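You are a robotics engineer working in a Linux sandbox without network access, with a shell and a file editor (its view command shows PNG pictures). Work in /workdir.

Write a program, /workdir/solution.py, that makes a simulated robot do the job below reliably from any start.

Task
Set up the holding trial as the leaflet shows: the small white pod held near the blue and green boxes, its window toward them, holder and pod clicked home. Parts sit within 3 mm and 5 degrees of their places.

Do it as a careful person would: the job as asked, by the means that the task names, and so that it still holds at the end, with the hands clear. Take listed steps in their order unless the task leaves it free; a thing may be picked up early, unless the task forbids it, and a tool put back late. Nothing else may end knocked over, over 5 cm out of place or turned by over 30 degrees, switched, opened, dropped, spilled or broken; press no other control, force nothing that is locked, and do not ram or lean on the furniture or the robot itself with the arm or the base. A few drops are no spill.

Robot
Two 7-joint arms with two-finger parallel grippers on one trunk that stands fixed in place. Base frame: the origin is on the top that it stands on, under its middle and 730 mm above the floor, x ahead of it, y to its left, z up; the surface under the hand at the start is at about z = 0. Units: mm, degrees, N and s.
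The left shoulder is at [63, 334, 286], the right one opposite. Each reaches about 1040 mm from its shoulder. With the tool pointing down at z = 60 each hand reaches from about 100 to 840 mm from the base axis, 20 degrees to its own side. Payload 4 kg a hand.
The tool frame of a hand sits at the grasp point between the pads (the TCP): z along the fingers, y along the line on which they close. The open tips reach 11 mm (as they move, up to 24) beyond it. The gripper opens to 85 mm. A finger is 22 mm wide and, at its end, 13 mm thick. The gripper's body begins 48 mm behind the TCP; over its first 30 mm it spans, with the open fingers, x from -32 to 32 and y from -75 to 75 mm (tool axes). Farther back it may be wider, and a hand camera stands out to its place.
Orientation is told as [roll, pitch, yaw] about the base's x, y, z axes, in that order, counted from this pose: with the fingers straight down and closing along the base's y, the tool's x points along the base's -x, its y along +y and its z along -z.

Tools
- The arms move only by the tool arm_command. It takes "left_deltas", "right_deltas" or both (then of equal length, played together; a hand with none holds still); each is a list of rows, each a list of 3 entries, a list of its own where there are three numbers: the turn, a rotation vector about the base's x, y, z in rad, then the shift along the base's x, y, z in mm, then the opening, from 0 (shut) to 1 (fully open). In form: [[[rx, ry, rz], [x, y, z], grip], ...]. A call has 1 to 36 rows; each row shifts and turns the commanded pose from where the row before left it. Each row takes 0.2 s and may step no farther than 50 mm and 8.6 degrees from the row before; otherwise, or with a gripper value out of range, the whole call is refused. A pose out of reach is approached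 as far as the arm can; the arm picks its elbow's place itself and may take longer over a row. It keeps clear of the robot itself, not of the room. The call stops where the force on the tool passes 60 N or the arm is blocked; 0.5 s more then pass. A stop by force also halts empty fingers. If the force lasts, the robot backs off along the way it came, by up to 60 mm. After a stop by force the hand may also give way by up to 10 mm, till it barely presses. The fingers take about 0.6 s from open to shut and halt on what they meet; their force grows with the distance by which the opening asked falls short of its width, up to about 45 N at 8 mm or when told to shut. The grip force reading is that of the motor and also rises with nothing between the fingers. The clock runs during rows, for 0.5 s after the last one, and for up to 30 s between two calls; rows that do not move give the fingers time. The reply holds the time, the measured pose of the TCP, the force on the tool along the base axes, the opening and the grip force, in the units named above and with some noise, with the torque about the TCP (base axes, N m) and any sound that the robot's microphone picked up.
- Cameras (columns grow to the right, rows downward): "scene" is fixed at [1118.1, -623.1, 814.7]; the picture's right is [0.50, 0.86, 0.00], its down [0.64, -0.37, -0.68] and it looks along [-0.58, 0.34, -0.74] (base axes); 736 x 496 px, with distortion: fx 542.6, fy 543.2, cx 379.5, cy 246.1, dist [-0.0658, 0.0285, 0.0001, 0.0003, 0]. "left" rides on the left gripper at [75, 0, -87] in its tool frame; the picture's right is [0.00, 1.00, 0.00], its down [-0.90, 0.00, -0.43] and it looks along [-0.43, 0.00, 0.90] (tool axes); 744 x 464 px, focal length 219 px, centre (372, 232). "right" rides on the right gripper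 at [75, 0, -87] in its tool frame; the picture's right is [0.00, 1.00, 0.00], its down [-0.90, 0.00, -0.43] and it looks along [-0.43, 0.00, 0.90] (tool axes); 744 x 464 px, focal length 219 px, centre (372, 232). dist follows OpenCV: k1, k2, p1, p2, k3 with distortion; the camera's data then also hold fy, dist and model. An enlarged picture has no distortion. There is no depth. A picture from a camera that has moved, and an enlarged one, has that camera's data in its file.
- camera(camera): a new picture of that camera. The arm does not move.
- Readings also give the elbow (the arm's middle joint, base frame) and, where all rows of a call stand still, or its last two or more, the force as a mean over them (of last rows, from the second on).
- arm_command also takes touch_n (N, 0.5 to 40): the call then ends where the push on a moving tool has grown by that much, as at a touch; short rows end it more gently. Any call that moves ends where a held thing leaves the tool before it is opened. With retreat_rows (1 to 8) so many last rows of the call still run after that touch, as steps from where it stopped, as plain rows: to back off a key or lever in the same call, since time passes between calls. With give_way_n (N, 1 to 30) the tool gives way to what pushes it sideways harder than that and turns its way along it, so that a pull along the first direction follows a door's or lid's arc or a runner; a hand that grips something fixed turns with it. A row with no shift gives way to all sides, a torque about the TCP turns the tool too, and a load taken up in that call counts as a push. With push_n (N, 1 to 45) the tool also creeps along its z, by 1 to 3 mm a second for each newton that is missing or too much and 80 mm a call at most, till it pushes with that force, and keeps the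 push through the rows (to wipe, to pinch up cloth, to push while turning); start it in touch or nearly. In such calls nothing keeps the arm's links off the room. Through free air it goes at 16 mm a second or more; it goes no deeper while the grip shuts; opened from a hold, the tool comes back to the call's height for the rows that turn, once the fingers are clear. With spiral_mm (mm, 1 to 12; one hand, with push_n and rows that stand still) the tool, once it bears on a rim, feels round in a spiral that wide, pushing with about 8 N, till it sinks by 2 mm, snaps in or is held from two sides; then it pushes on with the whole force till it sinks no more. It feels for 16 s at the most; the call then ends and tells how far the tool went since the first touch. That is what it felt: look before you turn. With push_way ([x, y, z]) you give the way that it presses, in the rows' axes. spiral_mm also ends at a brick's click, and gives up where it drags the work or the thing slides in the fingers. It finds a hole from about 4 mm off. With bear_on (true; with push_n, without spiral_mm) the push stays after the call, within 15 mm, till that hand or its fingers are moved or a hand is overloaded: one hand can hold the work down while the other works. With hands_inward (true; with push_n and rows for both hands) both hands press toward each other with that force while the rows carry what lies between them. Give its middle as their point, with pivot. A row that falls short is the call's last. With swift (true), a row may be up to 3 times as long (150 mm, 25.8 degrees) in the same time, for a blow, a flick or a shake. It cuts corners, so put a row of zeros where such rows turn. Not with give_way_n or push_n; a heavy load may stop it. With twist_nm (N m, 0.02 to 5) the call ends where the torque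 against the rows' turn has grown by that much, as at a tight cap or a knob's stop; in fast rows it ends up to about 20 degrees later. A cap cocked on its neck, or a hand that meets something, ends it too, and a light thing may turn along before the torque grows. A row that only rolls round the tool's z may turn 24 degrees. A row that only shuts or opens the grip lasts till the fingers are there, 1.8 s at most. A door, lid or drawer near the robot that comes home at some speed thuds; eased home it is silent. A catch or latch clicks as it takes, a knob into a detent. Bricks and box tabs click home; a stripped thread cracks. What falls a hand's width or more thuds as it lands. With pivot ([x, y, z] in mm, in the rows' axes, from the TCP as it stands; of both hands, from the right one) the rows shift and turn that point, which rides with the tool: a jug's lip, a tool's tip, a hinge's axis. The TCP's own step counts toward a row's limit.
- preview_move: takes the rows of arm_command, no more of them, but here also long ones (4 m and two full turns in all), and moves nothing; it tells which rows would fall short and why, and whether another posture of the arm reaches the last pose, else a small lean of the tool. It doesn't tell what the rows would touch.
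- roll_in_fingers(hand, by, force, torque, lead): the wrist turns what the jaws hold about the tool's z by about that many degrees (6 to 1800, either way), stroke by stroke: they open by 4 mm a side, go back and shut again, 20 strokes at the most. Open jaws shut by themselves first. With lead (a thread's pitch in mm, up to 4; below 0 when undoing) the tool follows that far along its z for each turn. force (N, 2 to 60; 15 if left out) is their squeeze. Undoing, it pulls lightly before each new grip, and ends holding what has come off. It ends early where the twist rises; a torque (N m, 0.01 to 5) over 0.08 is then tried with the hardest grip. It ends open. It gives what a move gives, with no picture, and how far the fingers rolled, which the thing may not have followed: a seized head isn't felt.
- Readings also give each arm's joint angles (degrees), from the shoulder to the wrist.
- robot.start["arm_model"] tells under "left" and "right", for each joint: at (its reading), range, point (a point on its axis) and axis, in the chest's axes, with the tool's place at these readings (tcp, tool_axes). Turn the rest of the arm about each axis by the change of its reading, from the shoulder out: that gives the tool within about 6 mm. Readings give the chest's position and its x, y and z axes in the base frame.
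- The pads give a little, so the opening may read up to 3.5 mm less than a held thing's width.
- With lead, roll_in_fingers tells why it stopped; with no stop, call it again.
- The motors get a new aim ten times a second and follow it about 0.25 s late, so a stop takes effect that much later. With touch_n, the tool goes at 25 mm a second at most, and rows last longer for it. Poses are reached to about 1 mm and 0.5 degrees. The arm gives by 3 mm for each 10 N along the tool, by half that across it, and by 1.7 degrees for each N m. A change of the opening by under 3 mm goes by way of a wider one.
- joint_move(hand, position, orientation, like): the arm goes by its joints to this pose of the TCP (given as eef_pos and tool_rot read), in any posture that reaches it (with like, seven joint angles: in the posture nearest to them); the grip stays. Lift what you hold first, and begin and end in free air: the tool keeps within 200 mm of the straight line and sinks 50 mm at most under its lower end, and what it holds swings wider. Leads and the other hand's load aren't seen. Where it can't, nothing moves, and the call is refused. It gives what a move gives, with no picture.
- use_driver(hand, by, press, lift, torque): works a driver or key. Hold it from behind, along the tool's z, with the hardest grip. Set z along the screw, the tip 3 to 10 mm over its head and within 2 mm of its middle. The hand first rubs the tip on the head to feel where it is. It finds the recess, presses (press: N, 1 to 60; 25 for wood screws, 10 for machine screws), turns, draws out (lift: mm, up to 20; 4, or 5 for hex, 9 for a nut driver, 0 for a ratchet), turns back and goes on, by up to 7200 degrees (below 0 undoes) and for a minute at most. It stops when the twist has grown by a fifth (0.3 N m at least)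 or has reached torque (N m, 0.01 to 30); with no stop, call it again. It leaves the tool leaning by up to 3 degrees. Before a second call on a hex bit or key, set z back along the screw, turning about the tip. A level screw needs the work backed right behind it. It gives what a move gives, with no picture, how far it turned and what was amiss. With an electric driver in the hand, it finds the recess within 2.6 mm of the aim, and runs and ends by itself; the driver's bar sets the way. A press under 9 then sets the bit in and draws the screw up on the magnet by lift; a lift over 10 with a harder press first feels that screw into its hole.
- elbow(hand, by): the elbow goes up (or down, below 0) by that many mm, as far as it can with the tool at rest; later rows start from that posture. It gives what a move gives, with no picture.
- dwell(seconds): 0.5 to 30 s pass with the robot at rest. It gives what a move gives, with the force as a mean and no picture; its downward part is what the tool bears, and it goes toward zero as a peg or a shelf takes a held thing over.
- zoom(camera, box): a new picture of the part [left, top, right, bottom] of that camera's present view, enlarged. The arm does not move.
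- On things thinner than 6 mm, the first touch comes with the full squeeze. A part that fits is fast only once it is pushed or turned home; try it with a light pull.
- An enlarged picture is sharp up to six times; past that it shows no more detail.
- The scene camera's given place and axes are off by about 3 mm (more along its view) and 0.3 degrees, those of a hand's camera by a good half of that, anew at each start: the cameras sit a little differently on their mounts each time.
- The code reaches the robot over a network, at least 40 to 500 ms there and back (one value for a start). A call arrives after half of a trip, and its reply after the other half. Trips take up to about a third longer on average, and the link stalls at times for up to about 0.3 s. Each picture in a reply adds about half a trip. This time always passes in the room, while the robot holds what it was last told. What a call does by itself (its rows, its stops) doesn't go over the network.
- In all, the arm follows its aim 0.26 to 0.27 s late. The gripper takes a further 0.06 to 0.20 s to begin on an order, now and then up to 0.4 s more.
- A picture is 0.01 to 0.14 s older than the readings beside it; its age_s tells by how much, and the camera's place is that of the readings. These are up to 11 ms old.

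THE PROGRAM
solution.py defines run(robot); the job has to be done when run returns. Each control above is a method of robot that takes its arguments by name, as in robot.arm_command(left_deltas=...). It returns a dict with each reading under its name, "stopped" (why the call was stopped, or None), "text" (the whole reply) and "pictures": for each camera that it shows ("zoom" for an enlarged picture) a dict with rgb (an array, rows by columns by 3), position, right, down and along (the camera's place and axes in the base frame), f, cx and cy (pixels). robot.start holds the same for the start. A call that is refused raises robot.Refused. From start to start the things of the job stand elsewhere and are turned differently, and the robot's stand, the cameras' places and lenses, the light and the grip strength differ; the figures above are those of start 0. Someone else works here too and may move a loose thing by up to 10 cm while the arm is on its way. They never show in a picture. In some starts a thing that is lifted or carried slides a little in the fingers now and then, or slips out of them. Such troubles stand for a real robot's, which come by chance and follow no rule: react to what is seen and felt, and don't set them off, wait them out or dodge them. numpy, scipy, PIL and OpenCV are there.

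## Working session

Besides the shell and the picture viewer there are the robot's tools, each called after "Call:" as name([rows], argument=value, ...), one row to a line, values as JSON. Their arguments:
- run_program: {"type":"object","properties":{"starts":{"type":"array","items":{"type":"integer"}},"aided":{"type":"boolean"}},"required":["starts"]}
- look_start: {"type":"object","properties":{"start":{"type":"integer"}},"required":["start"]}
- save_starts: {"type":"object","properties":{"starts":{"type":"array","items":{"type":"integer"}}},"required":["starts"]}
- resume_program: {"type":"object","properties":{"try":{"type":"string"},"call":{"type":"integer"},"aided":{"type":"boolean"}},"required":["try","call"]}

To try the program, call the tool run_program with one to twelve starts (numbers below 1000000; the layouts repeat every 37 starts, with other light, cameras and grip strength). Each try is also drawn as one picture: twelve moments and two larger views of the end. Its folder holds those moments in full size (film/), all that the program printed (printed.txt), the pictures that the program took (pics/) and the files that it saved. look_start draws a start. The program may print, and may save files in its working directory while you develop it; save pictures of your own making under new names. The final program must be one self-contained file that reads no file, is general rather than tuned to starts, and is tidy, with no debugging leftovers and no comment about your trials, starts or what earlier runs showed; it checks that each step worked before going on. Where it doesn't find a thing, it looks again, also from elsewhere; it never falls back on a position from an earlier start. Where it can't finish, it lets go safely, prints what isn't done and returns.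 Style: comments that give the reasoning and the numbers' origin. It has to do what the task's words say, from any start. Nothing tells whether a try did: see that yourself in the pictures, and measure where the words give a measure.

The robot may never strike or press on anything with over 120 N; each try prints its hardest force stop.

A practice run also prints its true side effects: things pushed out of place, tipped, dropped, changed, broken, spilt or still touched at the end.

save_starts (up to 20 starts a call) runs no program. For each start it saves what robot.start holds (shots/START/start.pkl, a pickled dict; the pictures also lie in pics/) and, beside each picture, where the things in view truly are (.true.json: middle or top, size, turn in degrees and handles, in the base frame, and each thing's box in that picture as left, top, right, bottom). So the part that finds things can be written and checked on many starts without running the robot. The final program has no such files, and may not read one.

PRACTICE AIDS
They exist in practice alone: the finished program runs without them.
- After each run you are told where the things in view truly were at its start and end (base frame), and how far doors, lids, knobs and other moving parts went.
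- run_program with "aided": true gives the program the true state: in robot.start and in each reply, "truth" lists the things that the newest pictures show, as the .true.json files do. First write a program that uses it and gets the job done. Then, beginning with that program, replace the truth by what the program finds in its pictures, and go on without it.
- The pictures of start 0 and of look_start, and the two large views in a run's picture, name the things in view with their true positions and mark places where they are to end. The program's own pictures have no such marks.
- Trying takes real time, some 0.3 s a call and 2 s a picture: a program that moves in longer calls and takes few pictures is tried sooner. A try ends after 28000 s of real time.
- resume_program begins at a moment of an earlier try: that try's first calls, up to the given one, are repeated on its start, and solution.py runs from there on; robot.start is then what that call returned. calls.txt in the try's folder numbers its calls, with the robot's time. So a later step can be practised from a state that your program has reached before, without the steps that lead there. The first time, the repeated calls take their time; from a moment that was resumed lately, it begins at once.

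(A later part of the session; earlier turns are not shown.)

Call:
run_program(starts=[300,301,302,303,304,305,306,307,308,309,310,311])

```text
start 300: the program ran to its end; ended at 510 s after 235 calls; force stops 0; side effects: none; picture: runs/037_start300/film.png
truly, at the start (base frame, mm): green trial box middle [795.0, -460.0, 21.0], turned 137.0 degrees; blue trial box middle [563.0, -480.0, 31.0], turned 37.0 degrees; pod holder middle [324.0, -211.0, 61.0], turned -151.0 degrees; small white pod middle [638.0, -239.0, 30.0], turned 173.0 degrees; leaflet middle [313.0, -556.0, 133.0], turned 136.0 degrees; parts mat middle [362.0, -212.0, 2.0], turned 143.0 degrees; trial plate middle [590.0, -357.0, 17.0], turned 135.0 degrees
truly, at the end (base frame, mm): green trial box middle [616.0, -383.0, 30.0], turned 135.0 degrees; blue trial box middle [608.0, -375.0, 74.0], turned 135.0 degrees; pod holder middle [544.0, -310.0, 73.0], turned 135.0 degrees; small white pod middle [545.0, -311.0, 123.0], turned 135.0 degrees; trial plate middle [590.0, -357.0, 17.0], turned 135.0 degrees; parts mat middle [362.0, -212.0, 2.0], turned 143.0 degrees; leaflet middle [313.0, -556.0, 133.0], turned 136.0 degrees

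start 301: the program ran to its end; ended at 1036 s after 437 calls; force stops 0; side effects: none; picture: runs/037_start301/film.png
truly, at the start (base frame, mm): green trial box middle [768.0, -532.0, 21.0], turned -43.0 degrees; blue trial box middle [607.0, -647.0, 31.0], turned 93.0 degrees; pod holder middle [315.0, -197.0, 61.0], turned 43.0 degrees; small white pod middle [337.0, -96.0, 14.0], turned -59.0 degrees; leaflet middle [291.0, -516.0, 133.0], turned 137.0 degrees; parts mat middle [354.0, -210.0, 2.0], turned 125.0 degrees; trial plate middle [590.0, -357.0, 17.0], turned 135.0 degrees
truly, at the end (base frame, mm): green trial box middle [616.0, -382.0, 30.0], turned 135.0 degrees; blue trial box middle [607.0, -374.0, 74.0], turned -45.0 degrees; pod holder middle [544.0, -311.0, 73.0], turned 135.0 degrees; small white pod middle [545.0, -311.0, 122.0], turned 135.0 degrees; trial plate middle [590.0, -357.0, 17.0], turned 135.0 degrees; parts mat middle [354.0, -211.0, 2.0], turned 125.0 degrees; leaflet middle [291.0, -516.0, 133.0], turned 137.0 degrees
Setback: the part has slipped out of the fingers
Setback: the part has slipped out of the fingers

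start 302: the program ran to its end; ended at 651 s after 328 calls; force stops 0; side effects: none; picture: runs/037_start302/film.png
truly, at the start (base frame, mm): green trial box middle [758.0, -347.0, 21.0], turned -150.0 degrees; blue trial box middle [457.0, -412.0, 31.0], turned -12.0 degrees; pod holder middle [310.0, -293.0, 61.0], turned 40.0 degrees; small white pod middle [320.0, -174.0, 34.0], turned 64.0 degrees; leaflet middle [285.0, -534.0, 133.0], turned 135.0 degrees; parts mat middle [336.0, -192.0, 2.0], turned 136.0 degrees; trial plate middle [520.0, -286.0, 17.0], turned 135.0 degrees
truly, at the end (base frame, mm): green trial box middle [545.0, -312.0, 30.0], turned 135.0 degrees; blue trial box middle [536.0, -303.0, 74.0], turned -45.0 degrees; pod holder middle [473.0, -239.0, 73.0], turned 135.0 degrees; small white pod middle [474.0, -238.0, 123.0], turned 135.0 degrees; trial plate middle [520.0, -286.0, 17.0], turned 135.0 degrees; parts mat middle [336.0, -192.0, 2.0], turned 136.0 degrees; leaflet middle [285.0, -534.0, 133.0], turned 135.0 degrees
Setback: the green box is not where it should be

start 303: the program ran to its end; ended at 487 s after 234 calls; force stops 0; side effects: none; picture: runs/037_start303/film.png
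truly, at the start (base frame, mm): green trial box middle [760.0, -511.0, 21.0], turned 52.0 degrees; blue trial box middle [591.0, -684.0, 31.0], turned 83.0 degrees; pod holder middle [342.0, -291.0, 61.0], turned -161.0 degrees; small white pod middle [536.0, -159.0, 30.0], turned 165.0 degrees; leaflet middle [316.0, -547.0, 133.0], turned 130.0 degrees; parts mat middle [366.0, -219.0, 2.0], turned 134.0 degrees; trial plate middle [590.0, -357.0, 17.0], turned 135.0 degrees
truly, at the end (base frame, mm): green trial box middle [616.0, -383.0, 30.0], turned 135.0 degrees; blue trial box middle [608.0, -374.0, 74.0], turned -46.0 degrees; pod holder middle [544.0, -310.0, 73.0], turned 135.0 degrees; small white pod middle [544.0, -310.0, 122.0], turned 135.0 degrees; trial plate middle [590.0, -357.0, 17.0], turned 135.0 degrees; parts mat middle [366.0, -219.0, 2.0], turned 134.0 degrees; leaflet middle [316.0, -547.0, 133.0], turned 130.0 degrees

start 304: the program ran to its end; ended at 601 s after 309 calls; force stops 0; side effects: none; picture: runs/037_start304/film.png
truly, at the start (base frame, mm): green trial box middle [725.0, -384.0, 21.0], turned 96.0 degrees; blue trial box middle [682.0, -555.0, 31.0], turned 26.0 degrees; pod holder middle [397.0, -166.0, 57.0], turned -121.0 degrees; small white pod middle [389.0, -44.0, 32.0], turned -33.0 degrees; leaflet middle [398.0, -565.0, 133.0], turned 131.0 degrees; trial plate middle [520.0, -286.0, 17.0], turned 135.0 degrees; parts mat middle [298.0, -152.0, 2.0], turned 166.0 degrees
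truly, at the end (base frame, mm): green trial box middle [545.0, -312.0, 30.0], turned 135.0 degrees; blue trial box middle [537.0, -304.0, 74.0], turned 135.0 degrees; pod holder middle [473.0, -240.0, 73.0], turned 135.0 degrees; small white pod middle [473.0, -241.0, 122.0], turned 135.0 degrees; trial plate middle [520.0, -286.0, 17.0], turned 135.0 degrees; leaflet middle [398.0, -565.0, 133.0], turned 131.0 degrees; parts mat middle [298.0, -152.0, 2.0], turned 166.0 degrees
Setback: the part has slipped out of the fingers

start 305: the program ran to its end; ended at 710 s after 323 calls; force stops 0; side effects: none; picture: runs/037_start305/film.png
truly, at the start (base frame, mm): green trial box middle [323.0, -515.0, 21.0], turned 105.0 degrees; blue trial box middle [202.0, -537.0, 31.0], turned 73.0 degrees; pod holder middle [85.0, -191.0, 57.0], turned -68.0 degrees; small white pod middle [350.0, -171.0, 30.0], turned 122.0 degrees; trial plate middle [215.0, -320.0, 17.0], turned 90.0 degrees
truly, at the end (base frame, mm): green trial box middle [215.0, -356.0, 30.0], turned 90.0 degrees; blue trial box middle [216.0, -343.0, 74.0], turned 90.0 degrees; pod holder middle [215.0, -253.0, 73.0], turned 90.0 degrees; small white pod middle [215.0, -254.0, 123.0], turned 90.0 degrees; trial plate middle [215.0, -320.0, 17.0], turned 90.0 degrees; parts mat middle [200.0, -80.0, 2.0], turned 90.0 degrees; leaflet middle [-132.0, -263.0, 133.0], turned 90.0 degrees

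start 306: the program ran to its end; ended at 484 s after 242 calls; force stops 0; side effects: none; picture: runs/037_start306/film.png
truly, at the start (base frame, mm): green trial box middle [816.0, -534.0, 21.0], turned 163.0 degrees; blue trial box middle [610.0, -612.0, 31.0], turned 105.0 degrees; pod holder middle [462.0, -223.0, 61.0], turned -92.0 degrees; small white pod middle [619.0, -216.0, 30.0], turned -144.0 degrees; leaflet middle [330.0, -500.0, 133.0], turned 144.0 degrees; trial plate middle [590.0, -357.0, 17.0], turned 135.0 degrees; parts mat middle [453.0, -194.0, 2.0], turned 122.0 degrees
truly, at the end (base frame, mm): green trial box middle [615.0, -383.0, 30.0], turned 135.0 degrees; blue trial box middle [607.0, -374.0, 74.0], turned -45.0 degrees; pod holder middle [544.0, -311.0, 73.0], turned 135.0 degrees; small white pod middle [544.0, -312.0, 122.0], turned 135.0 degrees; trial plate middle [590.0, -357.0, 17.0], turned 135.0 degrees; leaflet middle [330.0, -500.0, 133.0], turned 144.0 degrees; parts mat middle [453.0, -194.0, 2.0], turned 122.0 degrees

start 307: the program ran to its end; ended at 649 s after 276 calls; force stops 0; side effects: none; picture: runs/037_start307/film.png
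truly, at the start (base frame, mm): green trial box middle [784.0, -648.0, 21.0], turned 138.0 degrees; blue trial box middle [665.0, -560.0, 31.0], turned 116.0 degrees; pod holder middle [398.0, -313.0, 57.0], turned -120.0 degrees; small white pod middle [503.0, -71.0, 34.0], turned -112.0 degrees; leaflet middle [378.0, -553.0, 133.0], turned 145.0 degrees; parts mat middle [462.0, -148.0, 2.0], turned 132.0 degrees; trial plate middle [590.0, -357.0, 17.0], turned 135.0 degrees
truly, at the end (base frame, mm): green trial box middle [615.0, -383.0, 30.0], turned 135.0 degrees; blue trial box middle [607.0, -374.0, 74.0], turned -45.0 degrees; pod holder middle [543.0, -310.0, 73.0], turned 135.0 degrees; small white pod middle [543.0, -311.0, 122.0], turned 135.0 degrees; trial plate middle [590.0, -357.0, 17.0], turned 135.0 degrees; parts mat middle [462.0, -148.0, 2.0], turned 132.0 degrees; leaflet middle [378.0, -553.0, 133.0], turned 145.0 degrees
Setback: the green box is not where it should be

start 308: the program ran to its end; ended at 636 s after 278 calls; force stops 0; side effects: none; picture: runs/037_start308/film.png
truly, at the start (base frame, mm): green trial box middle [696.0, -397.0, 21.0], turned -87.0 degrees; blue trial box middle [577.0, -462.0, 31.0], turned -108.0 degrees; pod holder middle [225.0, -261.0, 57.0], turned -127.0 degrees; small white pod middle [480.0, -106.0, 30.0], turned 93.0 degrees; leaflet middle [392.0, -531.0, 133.0], turned 141.0 degrees; trial plate middle [520.0, -286.0, 17.0], turned 135.0 degrees; parts mat middle [339.0, -127.0, 2.0], turned 135.0 degrees
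truly, at the end (base frame, mm): green trial box middle [545.0, -312.0, 30.0], turned 136.0 degrees; blue trial box middle [537.0, -303.0, 74.0], turned -44.0 degrees; pod holder middle [473.0, -240.0, 73.0], turned 135.0 degrees; small white pod middle [473.0, -240.0, 122.0], turned 135.0 degrees; trial plate middle [520.0, -286.0, 17.0], turned 135.0 degrees; parts mat middle [339.0, -127.0, 2.0], turned 135.0 degrees; leaflet middle [392.0, -531.0, 133.0], turned 141.0 degrees
Setback: the green box is not where it should be

start 309: the program ran to its end; ended at 1520 s after 746 calls; force stops 0; side effects: none; picture: runs/037_start309/film.png
truly, at the start (base frame, mm): green trial box middle [782.0, -539.0, 21.0], turned -65.0 degrees; blue trial box middle [623.0, -600.0, 31.0], turned 67.0 degrees; pod holder middle [272.0, -333.0, 17.0], turned 118.0 degrees; small white pod middle [268.0, -174.0, 34.0], turned 132.0 degrees; leaflet middle [362.0, -587.0, 133.0], turned 134.0 degrees; trial plate middle [520.0, -286.0, 17.0], turned 135.0 degrees
truly, at the end (base frame, mm): green trial box middle [545.0, -312.0, 30.0], turned 135.0 degrees; blue trial box middle [536.0, -303.0, 74.0], turned -45.0 degrees; pod holder middle [473.0, -240.0, 73.0], turned 135.0 degrees; small white pod middle [474.0, -240.0, 123.0], turned 135.0 degrees; trial plate middle [520.0, -286.0, 17.0], turned 135.0 degrees; leaflet middle [361.0, -589.0, 133.0], turned 134.0 degrees; parts mat middle [266.0, -170.0, 2.0], turned 132.0 degrees
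Setback: the part has slipped out of the fingers
Setback: the part has slipped out of the fingers
Setback: the part has slipped out of the fingers
Setback: the blue box can't be made out in the hand
Setback: the fingers met something on their way round the holder
Setback: the part has slipped out of the fingers

start 310: the program ran to its end; ended at 489 s after 239 calls; force stops 0; side effects: none; picture: runs/037_start310/film.png
truly, at the start (base frame, mm): green trial box middle [686.0, -430.0, 21.0], turned 166.0 degrees; blue trial box middle [558.0, -506.0, 31.0], turned 94.0 degrees; pod holder middle [186.0, -262.0, 57.0], turned -62.0 degrees; small white pod middle [587.0, -145.0, 30.0], turned 125.0 degrees; leaflet middle [296.0, -530.0, 133.0], turned 132.0 degrees; trial plate middle [520.0, -286.0, 17.0], turned 135.0 degrees; parts mat middle [339.0, -127.0, 2.0], turned 135.0 degrees
truly, at the end (base frame, mm): green trial box middle [545.0, -312.0, 30.0], turned 135.0 degrees; blue trial box middle [536.0, -303.0, 74.0], turned -45.0 degrees; pod holder middle [472.0, -239.0, 73.0], turned 135.0 degrees; small white pod middle [472.0, -240.0, 122.0], turned 135.0 degrees; trial plate middle [520.0, -286.0, 17.0], turned 135.0 degrees; leaflet middle [296.0, -530.0, 133.0], turned 132.0 degrees; parts mat middle [339.0, -127.0, 2.0], turned 135.0 degrees

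start 311: the program ran to its end; ended at 637 s after 278 calls; force stops 0; side effects: none; picture: runs/037_start311/film.png
truly, at the start (base frame, mm): green trial box middle [770.0, -400.0, 21.0], turned -51.0 degrees; blue trial box middle [724.0, -536.0, 31.0], turned 129.0 degrees; pod holder middle [275.0, -283.0, 57.0], turned 127.0 degrees; small white pod middle [367.0, -59.0, 34.0], turned 58.0 degrees; leaflet middle [414.0, -503.0, 133.0], turned 136.0 degrees; parts mat middle [363.0, -124.0, 2.0], turned 124.0 degrees; trial plate middle [520.0, -286.0, 17.0], turned 135.0 degrees
truly, at the end (base frame, mm): green trial box middle [545.0, -312.0, 30.0], turned 135.0 degrees; blue trial box middle [537.0, -304.0, 74.0], turned 136.0 degrees; pod holder middle [473.0, -239.0, 73.0], turned 135.0 degrees; small white pod middle [473.0, -240.0, 123.0], turned 135.0 degrees; leaflet middle [414.0, -503.0, 133.0], turned 136.0 degrees; trial plate middle [520.0, -286.0, 17.0], turned 135.0 degrees; parts mat middle [363.0, -124.0, 2.0], turned 124.0 degrees
Setback: the part has slipped out of the fingers
```

```bash
cd /workdir && ls runs | tail -15 && cmp solution.py final_037.py && wc -l solution.py
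```

```text
036_start287
036_start290
036_start296
037_start300
037_start301
037_start302
037_start303
037_start304
037_start305
037_start306
037_start307
037_start308
037_start309
037_start310
037_start311
1871 solution.py
```

View /workdir/runs/037_start309/film.png

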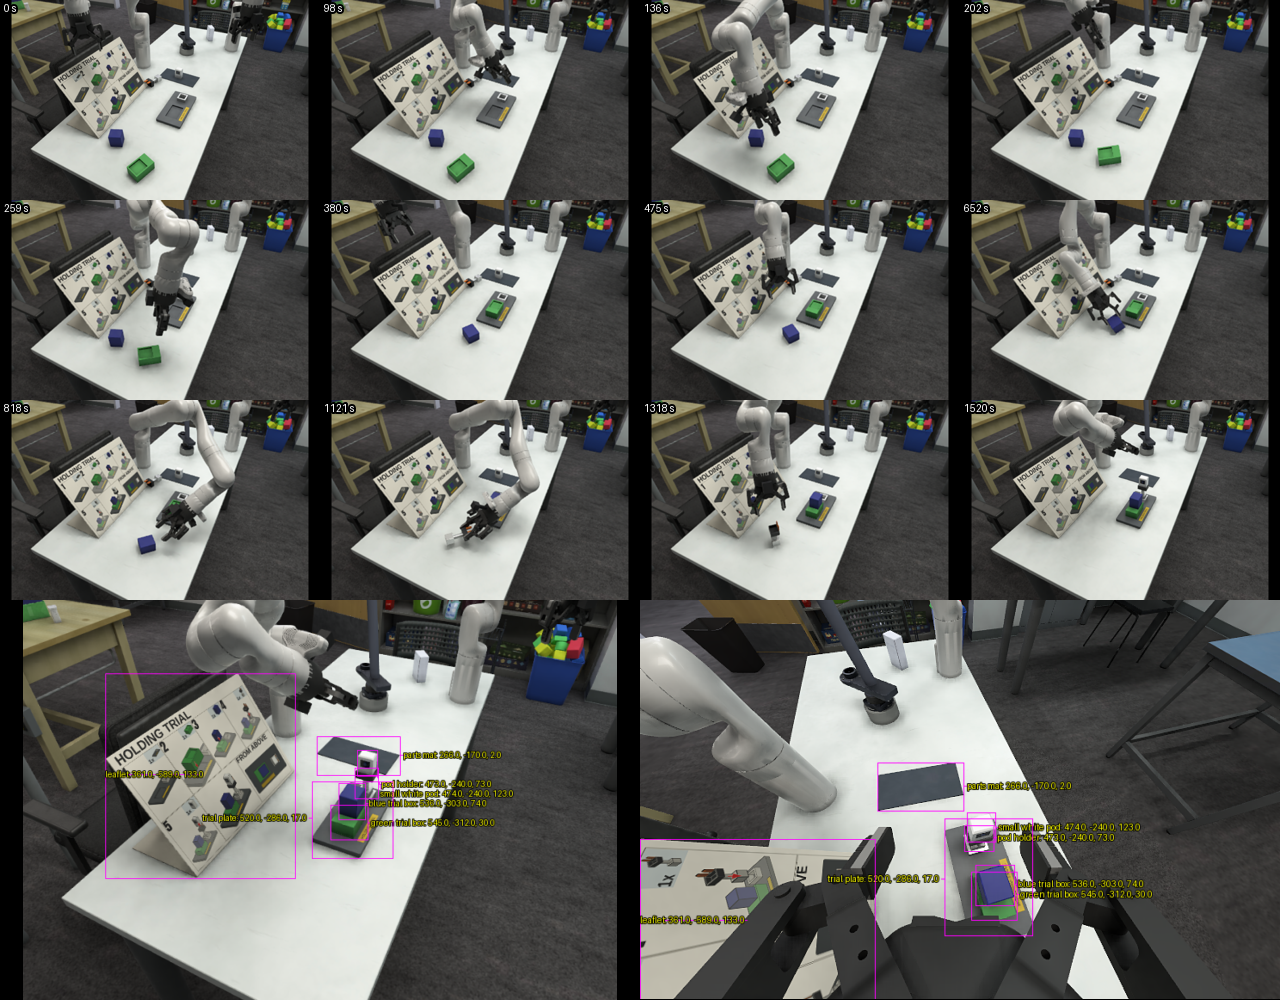

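Call:
run_program(starts=[320])

```text
start 320: the program ran to its end; ended at 1534 s after 717 calls; force stops 0; side effects: none; picture: runs/038_start320/film.png
truly, at the start (base frame, mm): green trial box middle [822.0, -666.0, 21.0], turned 170.0 degrees; blue trial box middle [680.0, -672.0, 31.0], turned -145.0 degrees; pod holder middle [433.0, -177.0, 61.0], turned -37.0 degrees; small white pod middle [525.0, -209.0, 34.0], turned 60.0 degrees; leaflet middle [410.0, -528.0, 133.0], turned 133.0 degrees; parts mat middle [484.0, -199.0, 2.0], turned 125.0 degrees; trial plate middle [661.0, -428.0, 17.0], turned 135.0 degrees
truly, at the end (base frame, mm): green trial box middle [69.0, -65.0, 28.0], turned 31.0 degrees; blue trial box middle [680.0, -672.0, 31.0], turned -145.0 degrees; pod holder middle [433.0, -177.0, 61.0], turned -37.0 degrees; small white pod middle [525.0, -209.0, 34.0], turned 60.0 degrees; parts mat middle [484.0, -199.0, 2.0], turned 125.0 degrees
Setback: the part has slipped out of the fingers
Setback: the green box is not where it should be
Setback: the part has slipped out of the fingers
Setback: the part has slipped out of the fingers
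Dead end: the green box is not to be found
Dead end: the green box is not to be found
Dead end: the green box is not to be found
Not done: the green box was not seen home in the plate.
Not done: the blue box was not seen home in the green box.
Not done: the holder was not seen home in the plate.
Not done: the pod was not seen home in the holder.
```

View /workdir/runs/038_start320/film.png

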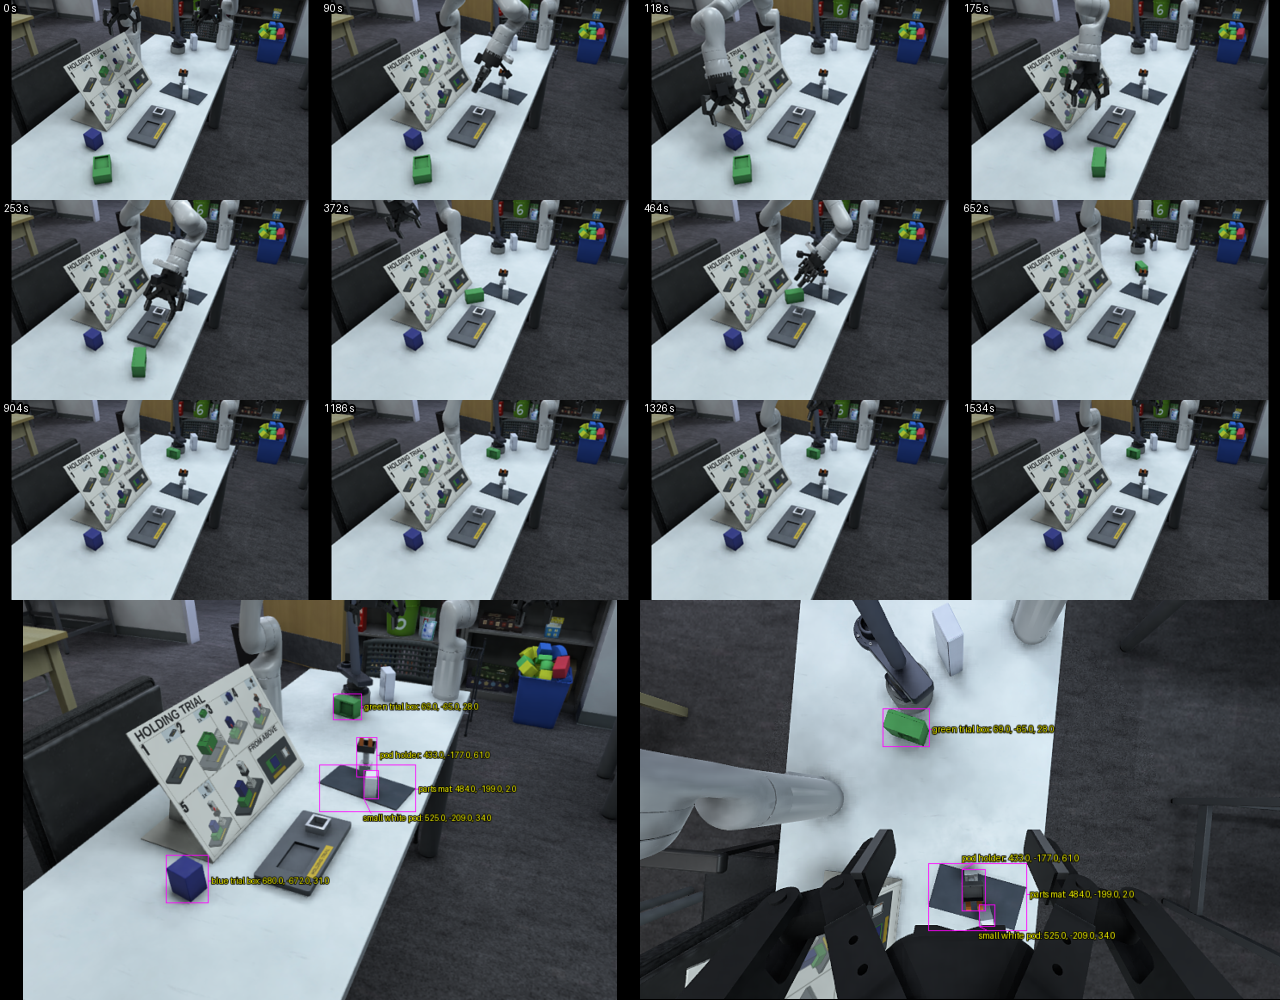

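```bash
cd /workdir && ls runs/038_start320 runs/038_start320/film | head -40; cat runs/038_start320/printed.txt; head -c 1500 runs/038_start320/calls.txt; ls src dev; wc -l src/*
```

```text
runs/038_start320:
calls.txt
film
film.png
pics
printed.txt
solution.py

runs/038_start320/film:
00_0s.png
01_90s.png
02_118s.png
03_175s.png
04_253s.png
05_372s.png
06_464s.png
07_652s.png
08_904s.png
09_1186s.png
10_1326s.png
11_1534s.png
Setback: the part has slipped out of the fingers
Setback: the green box is not where it should be
Setback: the part has slipped out of the fingers
Setback: the part has slipped out of the fingers
Dead end: the green box is not to be found
Dead end: the green box is not to be found
Dead end: the green box is not to be found
Not done: the green box was not seen home in the plate.
Not done: the blue box was not seen home in the green box.
Not done: the holder was not seen home in the plate.
Not done: the pod was not seen home in the holder.
1 3.6 s arm_command
2 17.4 s joint_move
3 18.4 s dwell
4 18.5 s camera
5 21.7 s joint_move
6 22.8 s dwell
7 22.8 s camera
8 35.6 s joint_move
9 36.7 s dwell
10 36.8 s camera
11 39.3 s joint_move
12 40.4 s dwell
13 40.5 s camera
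14 71.5 s arm_command
15 77.3 s arm_command
16 78.7 s elbow
17 79.8 s joint_move
18 80.9 s dwell
19 81.0 s zoom
20 82.1 s arm_command
21 89.9 s arm_command
22 92.9 s arm_command
23 94.0 s joint_move
24 95.0 s dwell
25 95.1 s zoom
26 96.3 s arm_command
27 102.1 s arm_command
28 103.0 s joint_move
29 104.0 s dwell
30 104.1 s zoom
31 105.3 s arm_command
32 110.7 s arm_command
33 111.7 s joint_move
34 112.7 s dwell
35 112.8 s zoom
36 114.5 s arm_command
37 118.3 s arm_command
38 119.6 s elbow
39 121.3 s joint_move
40 122.4 s dwell
41 122.5 s zoom
42 123.7 s arm_command
43 129.1 s arm_command
44 130.1 s joint_move
45 131.2 s dwell
46 131.3 s zoom
47 136.4 s arm_command
48 143.2 s arm_command
49 144.1 s joint_move
50 145.5 s arm_command
51 146.6 s dwell
52 146.6 s zoom
53 147.8 s arm_command
54 151.6 s arm_command
55 153.5 s arm_command
56 154.7 s arm_command
57 155.8 s dwell
58 155.9 s zoom
59 164.9 s arm_command
60 167.8 s arm_command
61 168.6 s arm_command
62 170.0 s arm_command
63 173.6 s arm_command
64 175.0 s arm_command
65 181.4 s arm_command
66 183.3 s elbow
67 185.7 s joint_move
68 186.8 s dwell
69 186.9 s camera
70 188.0 s arm_command
71 191.0 s arm_command
72 191.9 s elbow
73 193.4 s joint_move
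74 194.4 s dwell
75 194.5 s camera
76 195.7 s arm_comdev:
accept.py
aid.py
b1.py
b2.py
b3.py
bias.py
c1.py
d2.py
dims.py
dims2.py
drops.py
edgefit.py
err.py
g1.py
h1.py
h10.py
h2.py
h3.py
h4.py
h5.py
h6.py
h7.py
h8.py
h9.py
h9s.py
holdall.py
holdsel.py
holdstat.py
holdtest.py
k1.py
l1.py
lean.py
lg.py
lib.py
o1.py
o2.py
p1.py
p3.py
p4.py
sum.sh
t1.py
t2.py
t279.py
t279b.py
t3.py
t4.py
trace.py
v1.py
views.py
vp.py
x1.py
x10.py
x11.py
x2.py
x3.py
x4.py
x5.py
x6.py
x7.py
x8.py
x9.py
xlib.py
z1.py

src:
10_geometry.py
20_shapes.py
30_vision.py
40_kinematics.py
50_planning.py
60_arm.py
70_job.py
  171 src/10_geometry.py
  210 src/20_shapes.py
  412 src/30_vision.py
   65 src/40_kinematics.py
  338 src/50_planning.py
  163 src/60_arm.py
  500 src/70_job.py
 1859 total
```

```bash
cd /workdir && cat src/70_job.py
```

```text
# --------------------------------------------------------------------------------- job

THERE = 0.25  # The least match at which a thing counts as seen.
DECIDED = 60  # The lead in evidence, as mm of edge, that settles which way round a part is.
PROVEN = 240  # More evidence than chance edges give, such as the table's or a shadow's.
SEATED = (2.4, 3.5)  # mm and degrees: inside the task's 3 and 5 by more than a fit errs.
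JUST_SEATED = (3.0, 4.5)
MOST_STEPS, MOST_SETBACKS, MOST_DEAD_ENDS = 120, 20, 3  # A smooth run takes ten steps.

# Rounds of overview poses: the bearing from the arm's column, the distance from it, and the
# way that the picture's top points (0 is outward). The fingers hide its lower half, and
# turned sideways it spans the whole reach.
OVERVIEWS = [[(-45, 400, 90), (-10, 400, 90), (15, 400, -90), (50, 400, -90)],
             [(65, 330, 75), (30, 300, 0), (-15, 330, 0), (-30, 480, -90), (-70, 330, 90)],
             [(-30, 500, 90), (0, 520, -60), (30, 450, 120), (50, 330, 90)]]


def around(shape, pose, margin):
    """The corners of a thing's box, widened by the margin."""
    return apply(pose, corners(widened(shape.bounds, margin)))


def borne_out(fit):
    """Whether a thing is just where it was expected. Deep shade spoils colours, but not edges."""
    return fit.match > THERE or fit.edge_share > 2 * THERE


class Job:
    """The steps of the job, each of which checks its result or raises a Setback."""

    def __init__(self, robot):
        self.arm = Arm(robot)
        self.room = Room(self.arm.model)
        self.poses = self.room.poses
        self.leads = {}  # For each thing, other poses at which the overview may have seen it.
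        self.falls = {}  # Where the hand was when it lost a part that is still to be picked up.
        self.doubted = {PLATE, *PARTS}  # Things that need a close look before they are relied on.
        self.clicked = set()
        self.seatings = dict.fromkeys(PARTS, 0)
        self.inspected = False  # Whether all has been looked over since the last grip.
        # The part in the hand, its pose in the tool frame, and its width between the fingers.
        self.held, self.hold, self.span = None, None, None

    # Getting about

    def travel(self, goal, opening=WIDEST):
        """Takes the empty hand to the goal; the fingers take the opening once they are up."""
        load = [(np.eye(4), gripper_boxes(width)) for width in (self.arm.opening, opening)]
        up, across, down = self.room.route(self.arm.aim, goal, load, HEADROOM)
        self.arm.follow(up)
        self.arm.opening = opening
        self.arm.follow(across)
        self.arm.raise_elbow()
        with contextlib.suppress(Setback):  # It only tidies the posture, with the tool at rest.
            self.arm.take_posture(across[-1])
        if across[-1][2, 3] > goal[2, 3]:
            self.arm.follow(down)

    def carry(self, target):
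        """Takes the held part to just over the target, and returns its pose there."""
        heights = np.arange(20, 80, 5)
        poses = moved(target, np.outer(heights, Z))
        clear = self.room.clearance(poses, [(np.eye(4), self.held.boxes)])
        above = poses[np.argmax(clear >= min(14, clear.max()))]
        load = [(np.eye(4), gripper_boxes(self.span)), (self.hold, self.held.boxes)]
        self.arm.follow(*self.room.low_route(self.arm.aim, above @ inverse(self.hold), load))
        self.arm.raise_elbow()
        return above

    # Looking

    def add_views(self, shape, pose, views, count):
        """Adds close views of a thing, each from a new side, and tells whether there are count."""
        for _ in range(count - len(views)):
            used = [view.camera for view in views]
            tools = self.room.viewpoints(shape, pose, self.arm.mount, self.arm.posture, used)
            for tool in tools[:5]:
                with contextlib.suppress(Setback):
                    self.travel(tool)
                    views.append(self.arm.look(around(shape, pose, 14)))
                    break
        if len(views) < 2:
            raise Setback(f"the {shape.name} can't be seen from close by")
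        return len(views) == count

    def overview(self, stage):
        """Looks over the table from high up, and finds all that is not where it was."""
        views = []
        for bearing, distance, heading in OVERVIEWS[stage]:
            eye = self.arm.model.base + turn(Z, bearing) @ (distance, 0, 465)
            tool = frame(turn(Z, bearing + heading) @ DOWNWARD, eye) @ inverse(self.arm.mount)
            with contextlib.suppress(Setback):  # The views overlap, so one may be left out.
                (self.travel if self.poses else self.arm.take_posture)(tool)
                views.append(self.arm.look())
        if not views:
            raise Setback("the hand can't get up for an overview")
        # A seated part may be hidden by one that fell on it, so only a close look rules it out.
        loose = {part for part in self.exposed() if not self.near_seat(part)}
        for shape in ({PLATE, LEAFLET} | loose) & set(self.poses):
            pose, others = self.poses[shape], self.room.solids(shape)
            if shape is LEAFLET:  # It is light, so a falling part may have nudged it.
                self.poses[shape] = refine(shape, pose, views, others, (8, 6, 4, 3, 2), UNTURNED)
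            fit = Fit(shape, self.poses[shape], views, others)
            if fit.match < THERE and fit.in_view > 0.3:
                del self.poses[shape]
                self.doubted.add(shape)
        places = self.room.places
        places = places[np.linalg.norm(places - self.arm.model.base, axis=1) < 1000]
        for shape in (PLATE, LEAFLET):
            if shape not in self.poses:
                self.spot(shape, views, places)
        if PLATE not in self.poses:
            return
        self.room.chart(views)
        # Parts are sought where the hand can get at them: ahead of the mast, clear of the robot.
        rooms = np.min([distance_to(places, *solid) for solid in self.room.robot], axis=0)
        table = places[(self.room.inland(places) > -30) & (places[:, 0] > 0) & (rooms > 65)]
        for part in PARTS:
            if part not in self.poses:
                places = table
                if stage > 0 or part in self.falls:
                    places = np.vstack([table, self.room.perches(part)])
                if part in self.falls:  # Its bounce and someone's shove take it no farther.
                    away = np.linalg.norm((places - self.falls[part])[:, :2], axis=1)
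                    places = places[away < 350]
                self.spot(part, views, places)

    def survey(self):
        """Takes overviews till the plate is found, and the leaflet if it is anywhere near."""
        if not self.poses:
            self.arm.make_room()
        for stage in range(len(OVERVIEWS)):
            self.overview(stage)
            if PLATE in self.poses and LEAFLET in self.poses:
                return
        if PLATE not in self.poses:
            raise DeadEnd("the plate is not to be seen")

    def spot(self, shape, views, places):
        """Searches overviews for a thing. It takes the best fit, and keeps the others as leads."""
        others, count = self.room.solids(), {LEAFLET: 20, POD: 12}.get(shape, 4)
        trials = standing(shape, sightings(shape, views, others, places, count))
        # A part may also have stayed in its seat, or halfway in.
        guesses = [moved(self.room.place(shape), 5 * Z)] if shape in PARTS else []
        found = []
        for fit in search(shape, views, others, trials, count + 4, guesses):
            fresh = all(shape.error(fit.pose, other.pose)[0] > 30 for other in found)
            if fresh and fit.match > THERE / 2 and fit.in_view > 0.4:
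                found.append(fit)
        found.sort(key=lambda fit: fit.match < THERE)
        self.leads[shape] = [fit.pose for fit in found[:3]]
        if found and found[0].match >= THERE:
            self.poses[shape] = self.leads[shape].pop(0)
            self.doubted.add(shape)

    def calibrate(self):
        """Fits the camera's true place on the hand, and the plate's pose, from four sides."""
        views, pose = [], self.poses[PLATE]
        self.add_views(PLATE, pose, views, 4)
        others = self.room.solids(PLATE)
        # The plate lies flat on the surface that the base frame starts from.
        heading = np.degrees(np.arctan2(pose[1, 0], pose[0, 0]))
        pose = frame(turn(Z, heading), pose[:3, 3] * (1, 1, 0))
        mount, leeway = self.arm.mount, (0.05, 0.05, 3, 10, 10, 0.1)
        for reaches in (12, 10, 8, 6, 4, 3, 2, 1.2), (3, 2, 1.2, 1.2, 0.8, 0.8):
            pose, correction = refine(PLATE, pose, views, others, reaches, leeway, mount=True)
            mount = mount @ correction
        if min(Fit(PLATE, pose, [view], others).match for view in views) < 2 * THERE:
            del self.poses[PLATE]
            raise Setback("the plate is not where it seemed to be")
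        self.poses[PLATE], self.arm.mount = pose, mount
        self.doubted.discard(PLATE)

    def examine(self, part, pose):
        """The part's exact pose, if it is near this one.

        It is looked at from two sides, and from more till it is clear which way round it is.
        """
        others, seated = self.room.solids(part), self.near_seat(part)
        views, least = [], 0 if seated else PROVEN
        for count in (2, 3, 4):
            if not self.add_views(part, pose, views, count):
                break
            key = apply(pose, part.key_point)
            # A seat hides much of a part but leaves it little play, so that is tried first.
            fits = variants(part, pose, views, others, SNUG) if seated else []
            if not fits or fits[0].match < 1.6 * THERE:
                floors = {0, max(0, round(lowest(pose, part.boxes)))}
                trials = standing(part, [(*key[:2], floor) for floor in floors])
                fits = search(part, views, others, trials, guesses=[pose])
            if fits and THERE / 2 < fits[0].match < 1.6 * THERE:
                fits = search(part, views, others, leaning(part, key), guesses=[fits[0].pose])
            if not fits or fits[0].match < THERE:
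                raise Setback(f"the {part.name} is not there")
            best, pose = fits[0], fits[0].pose
            rivals = [fit.evidence for fit in fits if part.error(fit.pose, pose)[1] > 30]
            if best.in_view > 0.6 and best.evidence > max(max(rivals, default=0) + DECIDED, least):
                break
        afloat = self.room.clearance(pose[None], [(np.eye(4), part.boxes)], part)[0] > 12
        if afloat or best.evidence < least:
            raise Setback(f"what looked like the {part.name} is some other thing")
        return pose

    def find(self, part):
        """Makes sure of the part's pose, with new overviews if it is not where it was."""
        for stage in range(len(OVERVIEWS) + 1):
            while part in self.poses or self.leads.get(part):
                guess = self.poses[part] if part in self.poses else self.leads[part].pop(0)
                with contextlib.suppress(Setback):
                    self.poses[part], self.leads[part] = self.examine(part, guess), []
                    self.doubted.discard(part)
                    return
                self.poses.pop(part, None)
            if stage < len(OVERVIEWS):
                self.overview(stage)
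            if PLATE in self.doubted:
                raise Setback("the plate has moved")
        raise DeadEnd(f"the {part.name} is not to be found")

    def confirm(self, shape, pose):
        """The thing's pose by a picture from where the hand is, if that is close to this one."""
        view, others = self.arm.look(around(shape, pose, 10)), self.room.solids(shape)
        if self.held:
            others.append((self.arm.pose @ self.hold, self.held.boxes))
            if Fit(shape, pose, [view], others).in_view < 0.15:
                return pose  # The held part hides it; then the touch will tell.
        fitted = refine(shape, pose, [view], others, (3, 2, 1.2, 0.8), SNUG)
        if not borne_out(Fit(shape, fitted, [view], others)) or shape.error(fitted, pose)[0] > 4:
            self.doubted.add(shape)
            raise Setback(f"the {shape.name} is not where it should be")
        return fitted

    def check_grip(self):
        # The pads give, so the opening may read up to 3.5 mm less than the part's width.
        if not -4 < self.arm.width - self.span < 3:
            raise Setback(f"the {self.held.name} is not squarely between the fingers")

    def measure_hold(self):
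        """Fits the held part's pose in the hand."""
        self.check_grip()
        part = self.held
        views = [self.arm.look(around(part, self.arm.pose @ self.hold, 12))]
        tool, others = self.arm.pose, self.room.solids()
        before, closing = tool @ self.hold, abs(self.hold[1, :3]) > 0.9
        loose = np.r_[np.where(closing, 10, 0.4), np.where(closing, 0.5, 10)]
        tries = [(before, [0.4] * 6), (before, loose)]
        tries += [(guess, loose) for guess in slides(part, before, tool, views, others)]
        fits = [Fit(part, refine(part, guess, views, others, (2, 1.2, 0.8, 0.6), leeway),
                    views, others) for guess, leeway in tries]

        def worth(fit):
            # The few spots in view say little. A freer fit gains up to 6 % of edges by chance.
            chance = 0 if fit is fits[0] else 0.06
            return fit.edge_share / (doubt(sum(part.error(fit.pose, before))) + chance)

        possible = [fit for fit in fits if fits_in(part, fit.pose, others, 4)]
        best = max(possible, key=worth, default=fits[0])
        self.check_grip()
        if not borne_out(best):
            raise Setback(f"the {part.name} can't be made out in the hand")
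        self.hold = inverse(tool) @ best.pose

    # Handling

    def pick(self, part, width, grasp):
        self.room.tried[part].append(grasp)
        self.travel(self.poses[part] @ grasp @ BACK, min(width + PLAY, WIDEST))
        # Someone may have moved it while the arm was on its way.
        self.poses[part] = self.confirm(part, self.poses[part])
        tool = self.poses[part] @ grasp
        self.arm.follow([tool @ BACK])
        if self.arm.feel(tool, 6):
            self.arm.follow([tool @ BACK])
            raise Setback(f"the fingers met something on their way round the {part.name}")
        self.held, self.hold, self.span = part, inverse(grasp), width
        self.inspected = False
        self.arm.open_to(0)
        self.check_grip()
        # The fingers centre the part and square it; the rest is as the hand came to stand.
        off = inverse(tool) @ self.arm.pose
        pivot = turn(Y, np.degrees(turn_between(np.eye(4), off)[1]))
        self.hold = inverse(grasp @ frame(pivot, off[:3, 3] * (1, 0, 1)))
        del self.poses[part]
        self.clicked.discard(part)
        self.arm.snapped = False
        self.arm.follow([moved(self.arm.aim, LIFT * Z)])
        self.falls.pop(part, None)
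        self.measure_hold()

    def can_let_go(self, tool):
        """Whether a planned pose will still do, now that the part has shifted in the fingers."""
        return np.isfinite(self.room.strain(tool[None], self.span, self.held, slack=1)[0])

    def release(self):
        self.poses[self.held] = self.arm.pose @ self.hold
        self.held = None
        self.arm.open_to(self.span + PLAY)
        self.arm.feel(self.arm.aim @ BACK, 10)

    def lower(self):
        """Lowers the held part till it bears on something, and lets go."""
        start, height = self.arm.aim, lowest(self.arm.pose @ self.hold, self.held.boxes)
        if not self.arm.feel(moved(start, -(height + 30) * Z), 3, step=2):
            self.arm.follow([start])
            raise Setback(f"there is nothing under the {self.held.name}")
        self.doubted.add(self.held)
        self.release()

    def set_down(self, target):
        """Puts the held part on the table."""
        self.carry(target)
        with contextlib.suppress(Setback):  # The touch finds the table even if the look fails.
            self.measure_hold()
        tool = target @ inverse(self.hold)
        if self.can_let_go(tool):
            self.arm.follow([moved(tool, 18 * Z)])
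        self.lower()

    def insert(self, target):
        """Seats the held part, lets go and looks whether it sits right."""
        part, parent = self.held, SEATS[self.held][0]
        for _ in range(4):
            above = self.carry(target)
            self.measure_hold()  # It may have slid on the way.
            if parent.error(self.confirm(parent, self.poses[parent]), self.poses[parent])[0] > 2:
                self.doubted.add(parent)
                raise Setback(f"the {parent.name} has moved")
            if not self.can_let_go(target @ inverse(self.hold)):
                raise Setback(f"the {part.name} has slid too far in the fingers")
            self.arm.follow([above @ inverse(self.hold)])
            if self.push_home(target):
                break
            self.arm.follow([moved(self.arm.aim, LIFT * Z)])
        else:
            raise Setback(f"the {part.name} doesn't go into the {parent.name}")
        self.release()
        self.seatings[part] += 1
        if self.arm.snapped:
            self.clicked.add(part)
        self.poses[part] = self.confirm(part, target)

    def push_home(self, target):
        """Lowers the held part into its seat, and tells whether it has got there."""
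        part = self.held

        def height():
            return (self.arm.pose @ self.hold)[2, 3] - target[2, 3]

        self.arm.feel(moved(target, -5 * Z) @ inverse(self.hold), 5, step=1.5)
        # The holes have 0.5 mm of play and no chamfers, less than the arm's own error.
        if height() > DEPTHS[part] - 3:
            self.check_grip()
            self.arm.feel_round()
        self.measure_hold()
        if part not in CLICKING:
            return self.sits(part, self.arm.pose @ self.hold)
        if height() < DEPTHS[part] - 3:
            # A catch holds the part as it leans when it takes, so it is first set straight.
            tool = target @ inverse(self.hold)
            self.arm.follow([moved(tool, max(height(), 0) * Z)])
            self.arm.press(tool)
        return self.arm.snapped

    def free_hand(self):
        """After a setback: sets down what is still held, and draws the hand back."""
        for last_try in (False, False, False, True):
            part = self.held
            if not part:
                return
            self.arm.open_to(0)
            if part in self.poses or self.arm.width < 10:  # It was never lifted, or it has fallen.
                if part not in self.poses:
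                    self.falls[part] = self.arm.pose[:3, 3]
                self.held = None
                self.arm.open_to(max(self.arm.width, self.span) + PLAY)
                self.arm.feel(self.arm.aim @ BACK, 10)
            elif last_try:  # There is no way to the bare table, so it goes on what is below it.
                self.lower()
            else:
                now, self.span = self.arm.pose @ self.hold, self.arm.width
                stops = self.room.stops(part, now)
                plan = self.room.cheapest(part, self.span, inverse(self.hold)[None], [0], stops)
                with contextlib.suppress(Setback):
                    self.set_down(plan[2] if plan else now)

    # The whole

    def sits(self, part, pose):
        """Whether that pose is the part's place, by the plate and by what it sits in."""
        errors = [part.error(pose, self.room.place(part))]
        if part is HOLDER and POD not in self.clicked:
            # Its lean shifts the pod, which has another 0.6 mm of play in the cup.
            distance, angle = POD.error(pose @ frame(place=SEATS[POD][1]), self.room.place(POD))
            errors.append((distance + 0.6, angle))
        # Seating a part over and over has its own risks, so then less of a margin will do.
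        limits = SEATED if self.seatings[part] < 3 else JUST_SEATED
        in_seat = np.less(part.error(pose, self.room.seat(part)), JUST_SEATED).all()
        return in_seat and np.less(errors, limits).all()

    def near_seat(self, part):
        return (part in self.poses and SEATS[part][0] in self.poses
                and np.less(part.error(self.poses[part], self.room.seat(part)), 5).all())

    def exposed(self):
        """The parts with no other in them. One that sits right vouches for the one it hides."""
        return set(PARTS) - {SEATS[part][0] for part in PARTS if self.near_seat(part)}

    def done(self, part):
        parent = SEATS[part][0]
        return (part in self.poses and part not in self.doubted and parent in self.poses
                and (parent is PLATE or self.done(parent))
                and (part in self.clicked or part not in CLICKING)
                and self.sits(part, self.poses[part]))

    def undone(self):
        return [part for part in PARTS if not self.done(part)]

    def move_aside(self, part, waiting=()):
        """Takes the part to a stop. If it is hemmed in, the parts next to it go first."""
        while True:
            pose, waiting = self.poses[part], {part, *waiting}
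            if plan := self.room.transfer(part, grasps_of(part), self.room.stops(part, pose)):
                self.pick(part, *plan[:2])
                self.set_down(plan[2])
                return
            gaps = {other: gap(pose[None], part.boxes, self.poses[other], other.boxes)[0]
                    for other in self.exposed() & set(self.poses) - waiting}
            if min(gaps.values(), default=np.inf) > 60:
                raise DeadEnd(f"the {part.name} can't be gripped where it is")
            neighbour = min(gaps, key=gaps.get)
            self.find(neighbour)
            self.move_aside(neighbour, waiting)
            waiting.add(neighbour)
            self.find(part)

    def step(self, part):
        """Takes the part to its seat or, if no grasp does for both, to a stop on the way."""
        for fallen in self.doubted & set(self.falls) & set(self.poses) - {part}:
            self.find(fallen)  # It may lie against this part and hide it.
        self.find(part)
        if self.undone()[:1] != [part]:
            return  # The search has shown something else amiss, or this part is home after all.
        for other in PARTS:
            # A part that is in this one, or on its seat, has to go first.
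            ways = np.array([moved(self.poses[part], 15 * Z), moved(self.room.seat(part), 15 * Z)])
            if other is not part and other in self.poses and other is not SEATS[part][0]:
                if gap(ways, part.boxes, self.poses[other], other.boxes).min() < 0:
                    self.find(other)
                    self.move_aside(other)
                    return
        if plan := self.room.transfer(part, self.room.seating_grips(part), self.room.seats(part)):
            self.pick(part, *plan[:2])
            self.insert(plan[2])
        else:
            self.move_aside(part)

    def work(self):
        """Goes on till all four parts have been seen home, or too much has gone wrong."""
        lost, setbacks, dead_ends = True, 0, 0
        for _ in range(MOST_STEPS):
            try:
                self.free_hand()
                if lost or PLATE not in self.poses:
                    self.survey()
                    lost = False
                if PLATE in self.doubted:
                    self.calibrate()
                if self.undone():
                    self.step(self.undone()[0])
                elif self.inspected:
                    return
                else:
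                    self.doubted |= self.exposed()
                    self.inspected = True
            except DeadEnd as dead_end:
                print("Dead end:", dead_end)
                lost, dead_ends = True, dead_ends + 1
            except Setback as setback:
                print("Setback:", setback)
                self.doubted |= self.exposed()
                lost, setbacks = True, setbacks + 1
            if setbacks == MOST_SETBACKS or dead_ends == MOST_DEAD_ENDS:
                return

    def withdraw(self):
        """Lets go of what may still be held, and lifts the hand well clear."""
        with contextlib.suppress(Setback):
            self.free_hand()
            load = [(np.eye(4), gripper_boxes(self.arm.opening))]
            self.arm.follow([self.room.raised(self.arm.aim, load, 300)])


def run(robot):
    job = Job(robot)
    try:
        job.work()
    finally:
        job.withdraw()
        for part in job.undone():
            print(f"Not done: the {part.name} was not seen home in the {SEATS[part][0].name}.")
```

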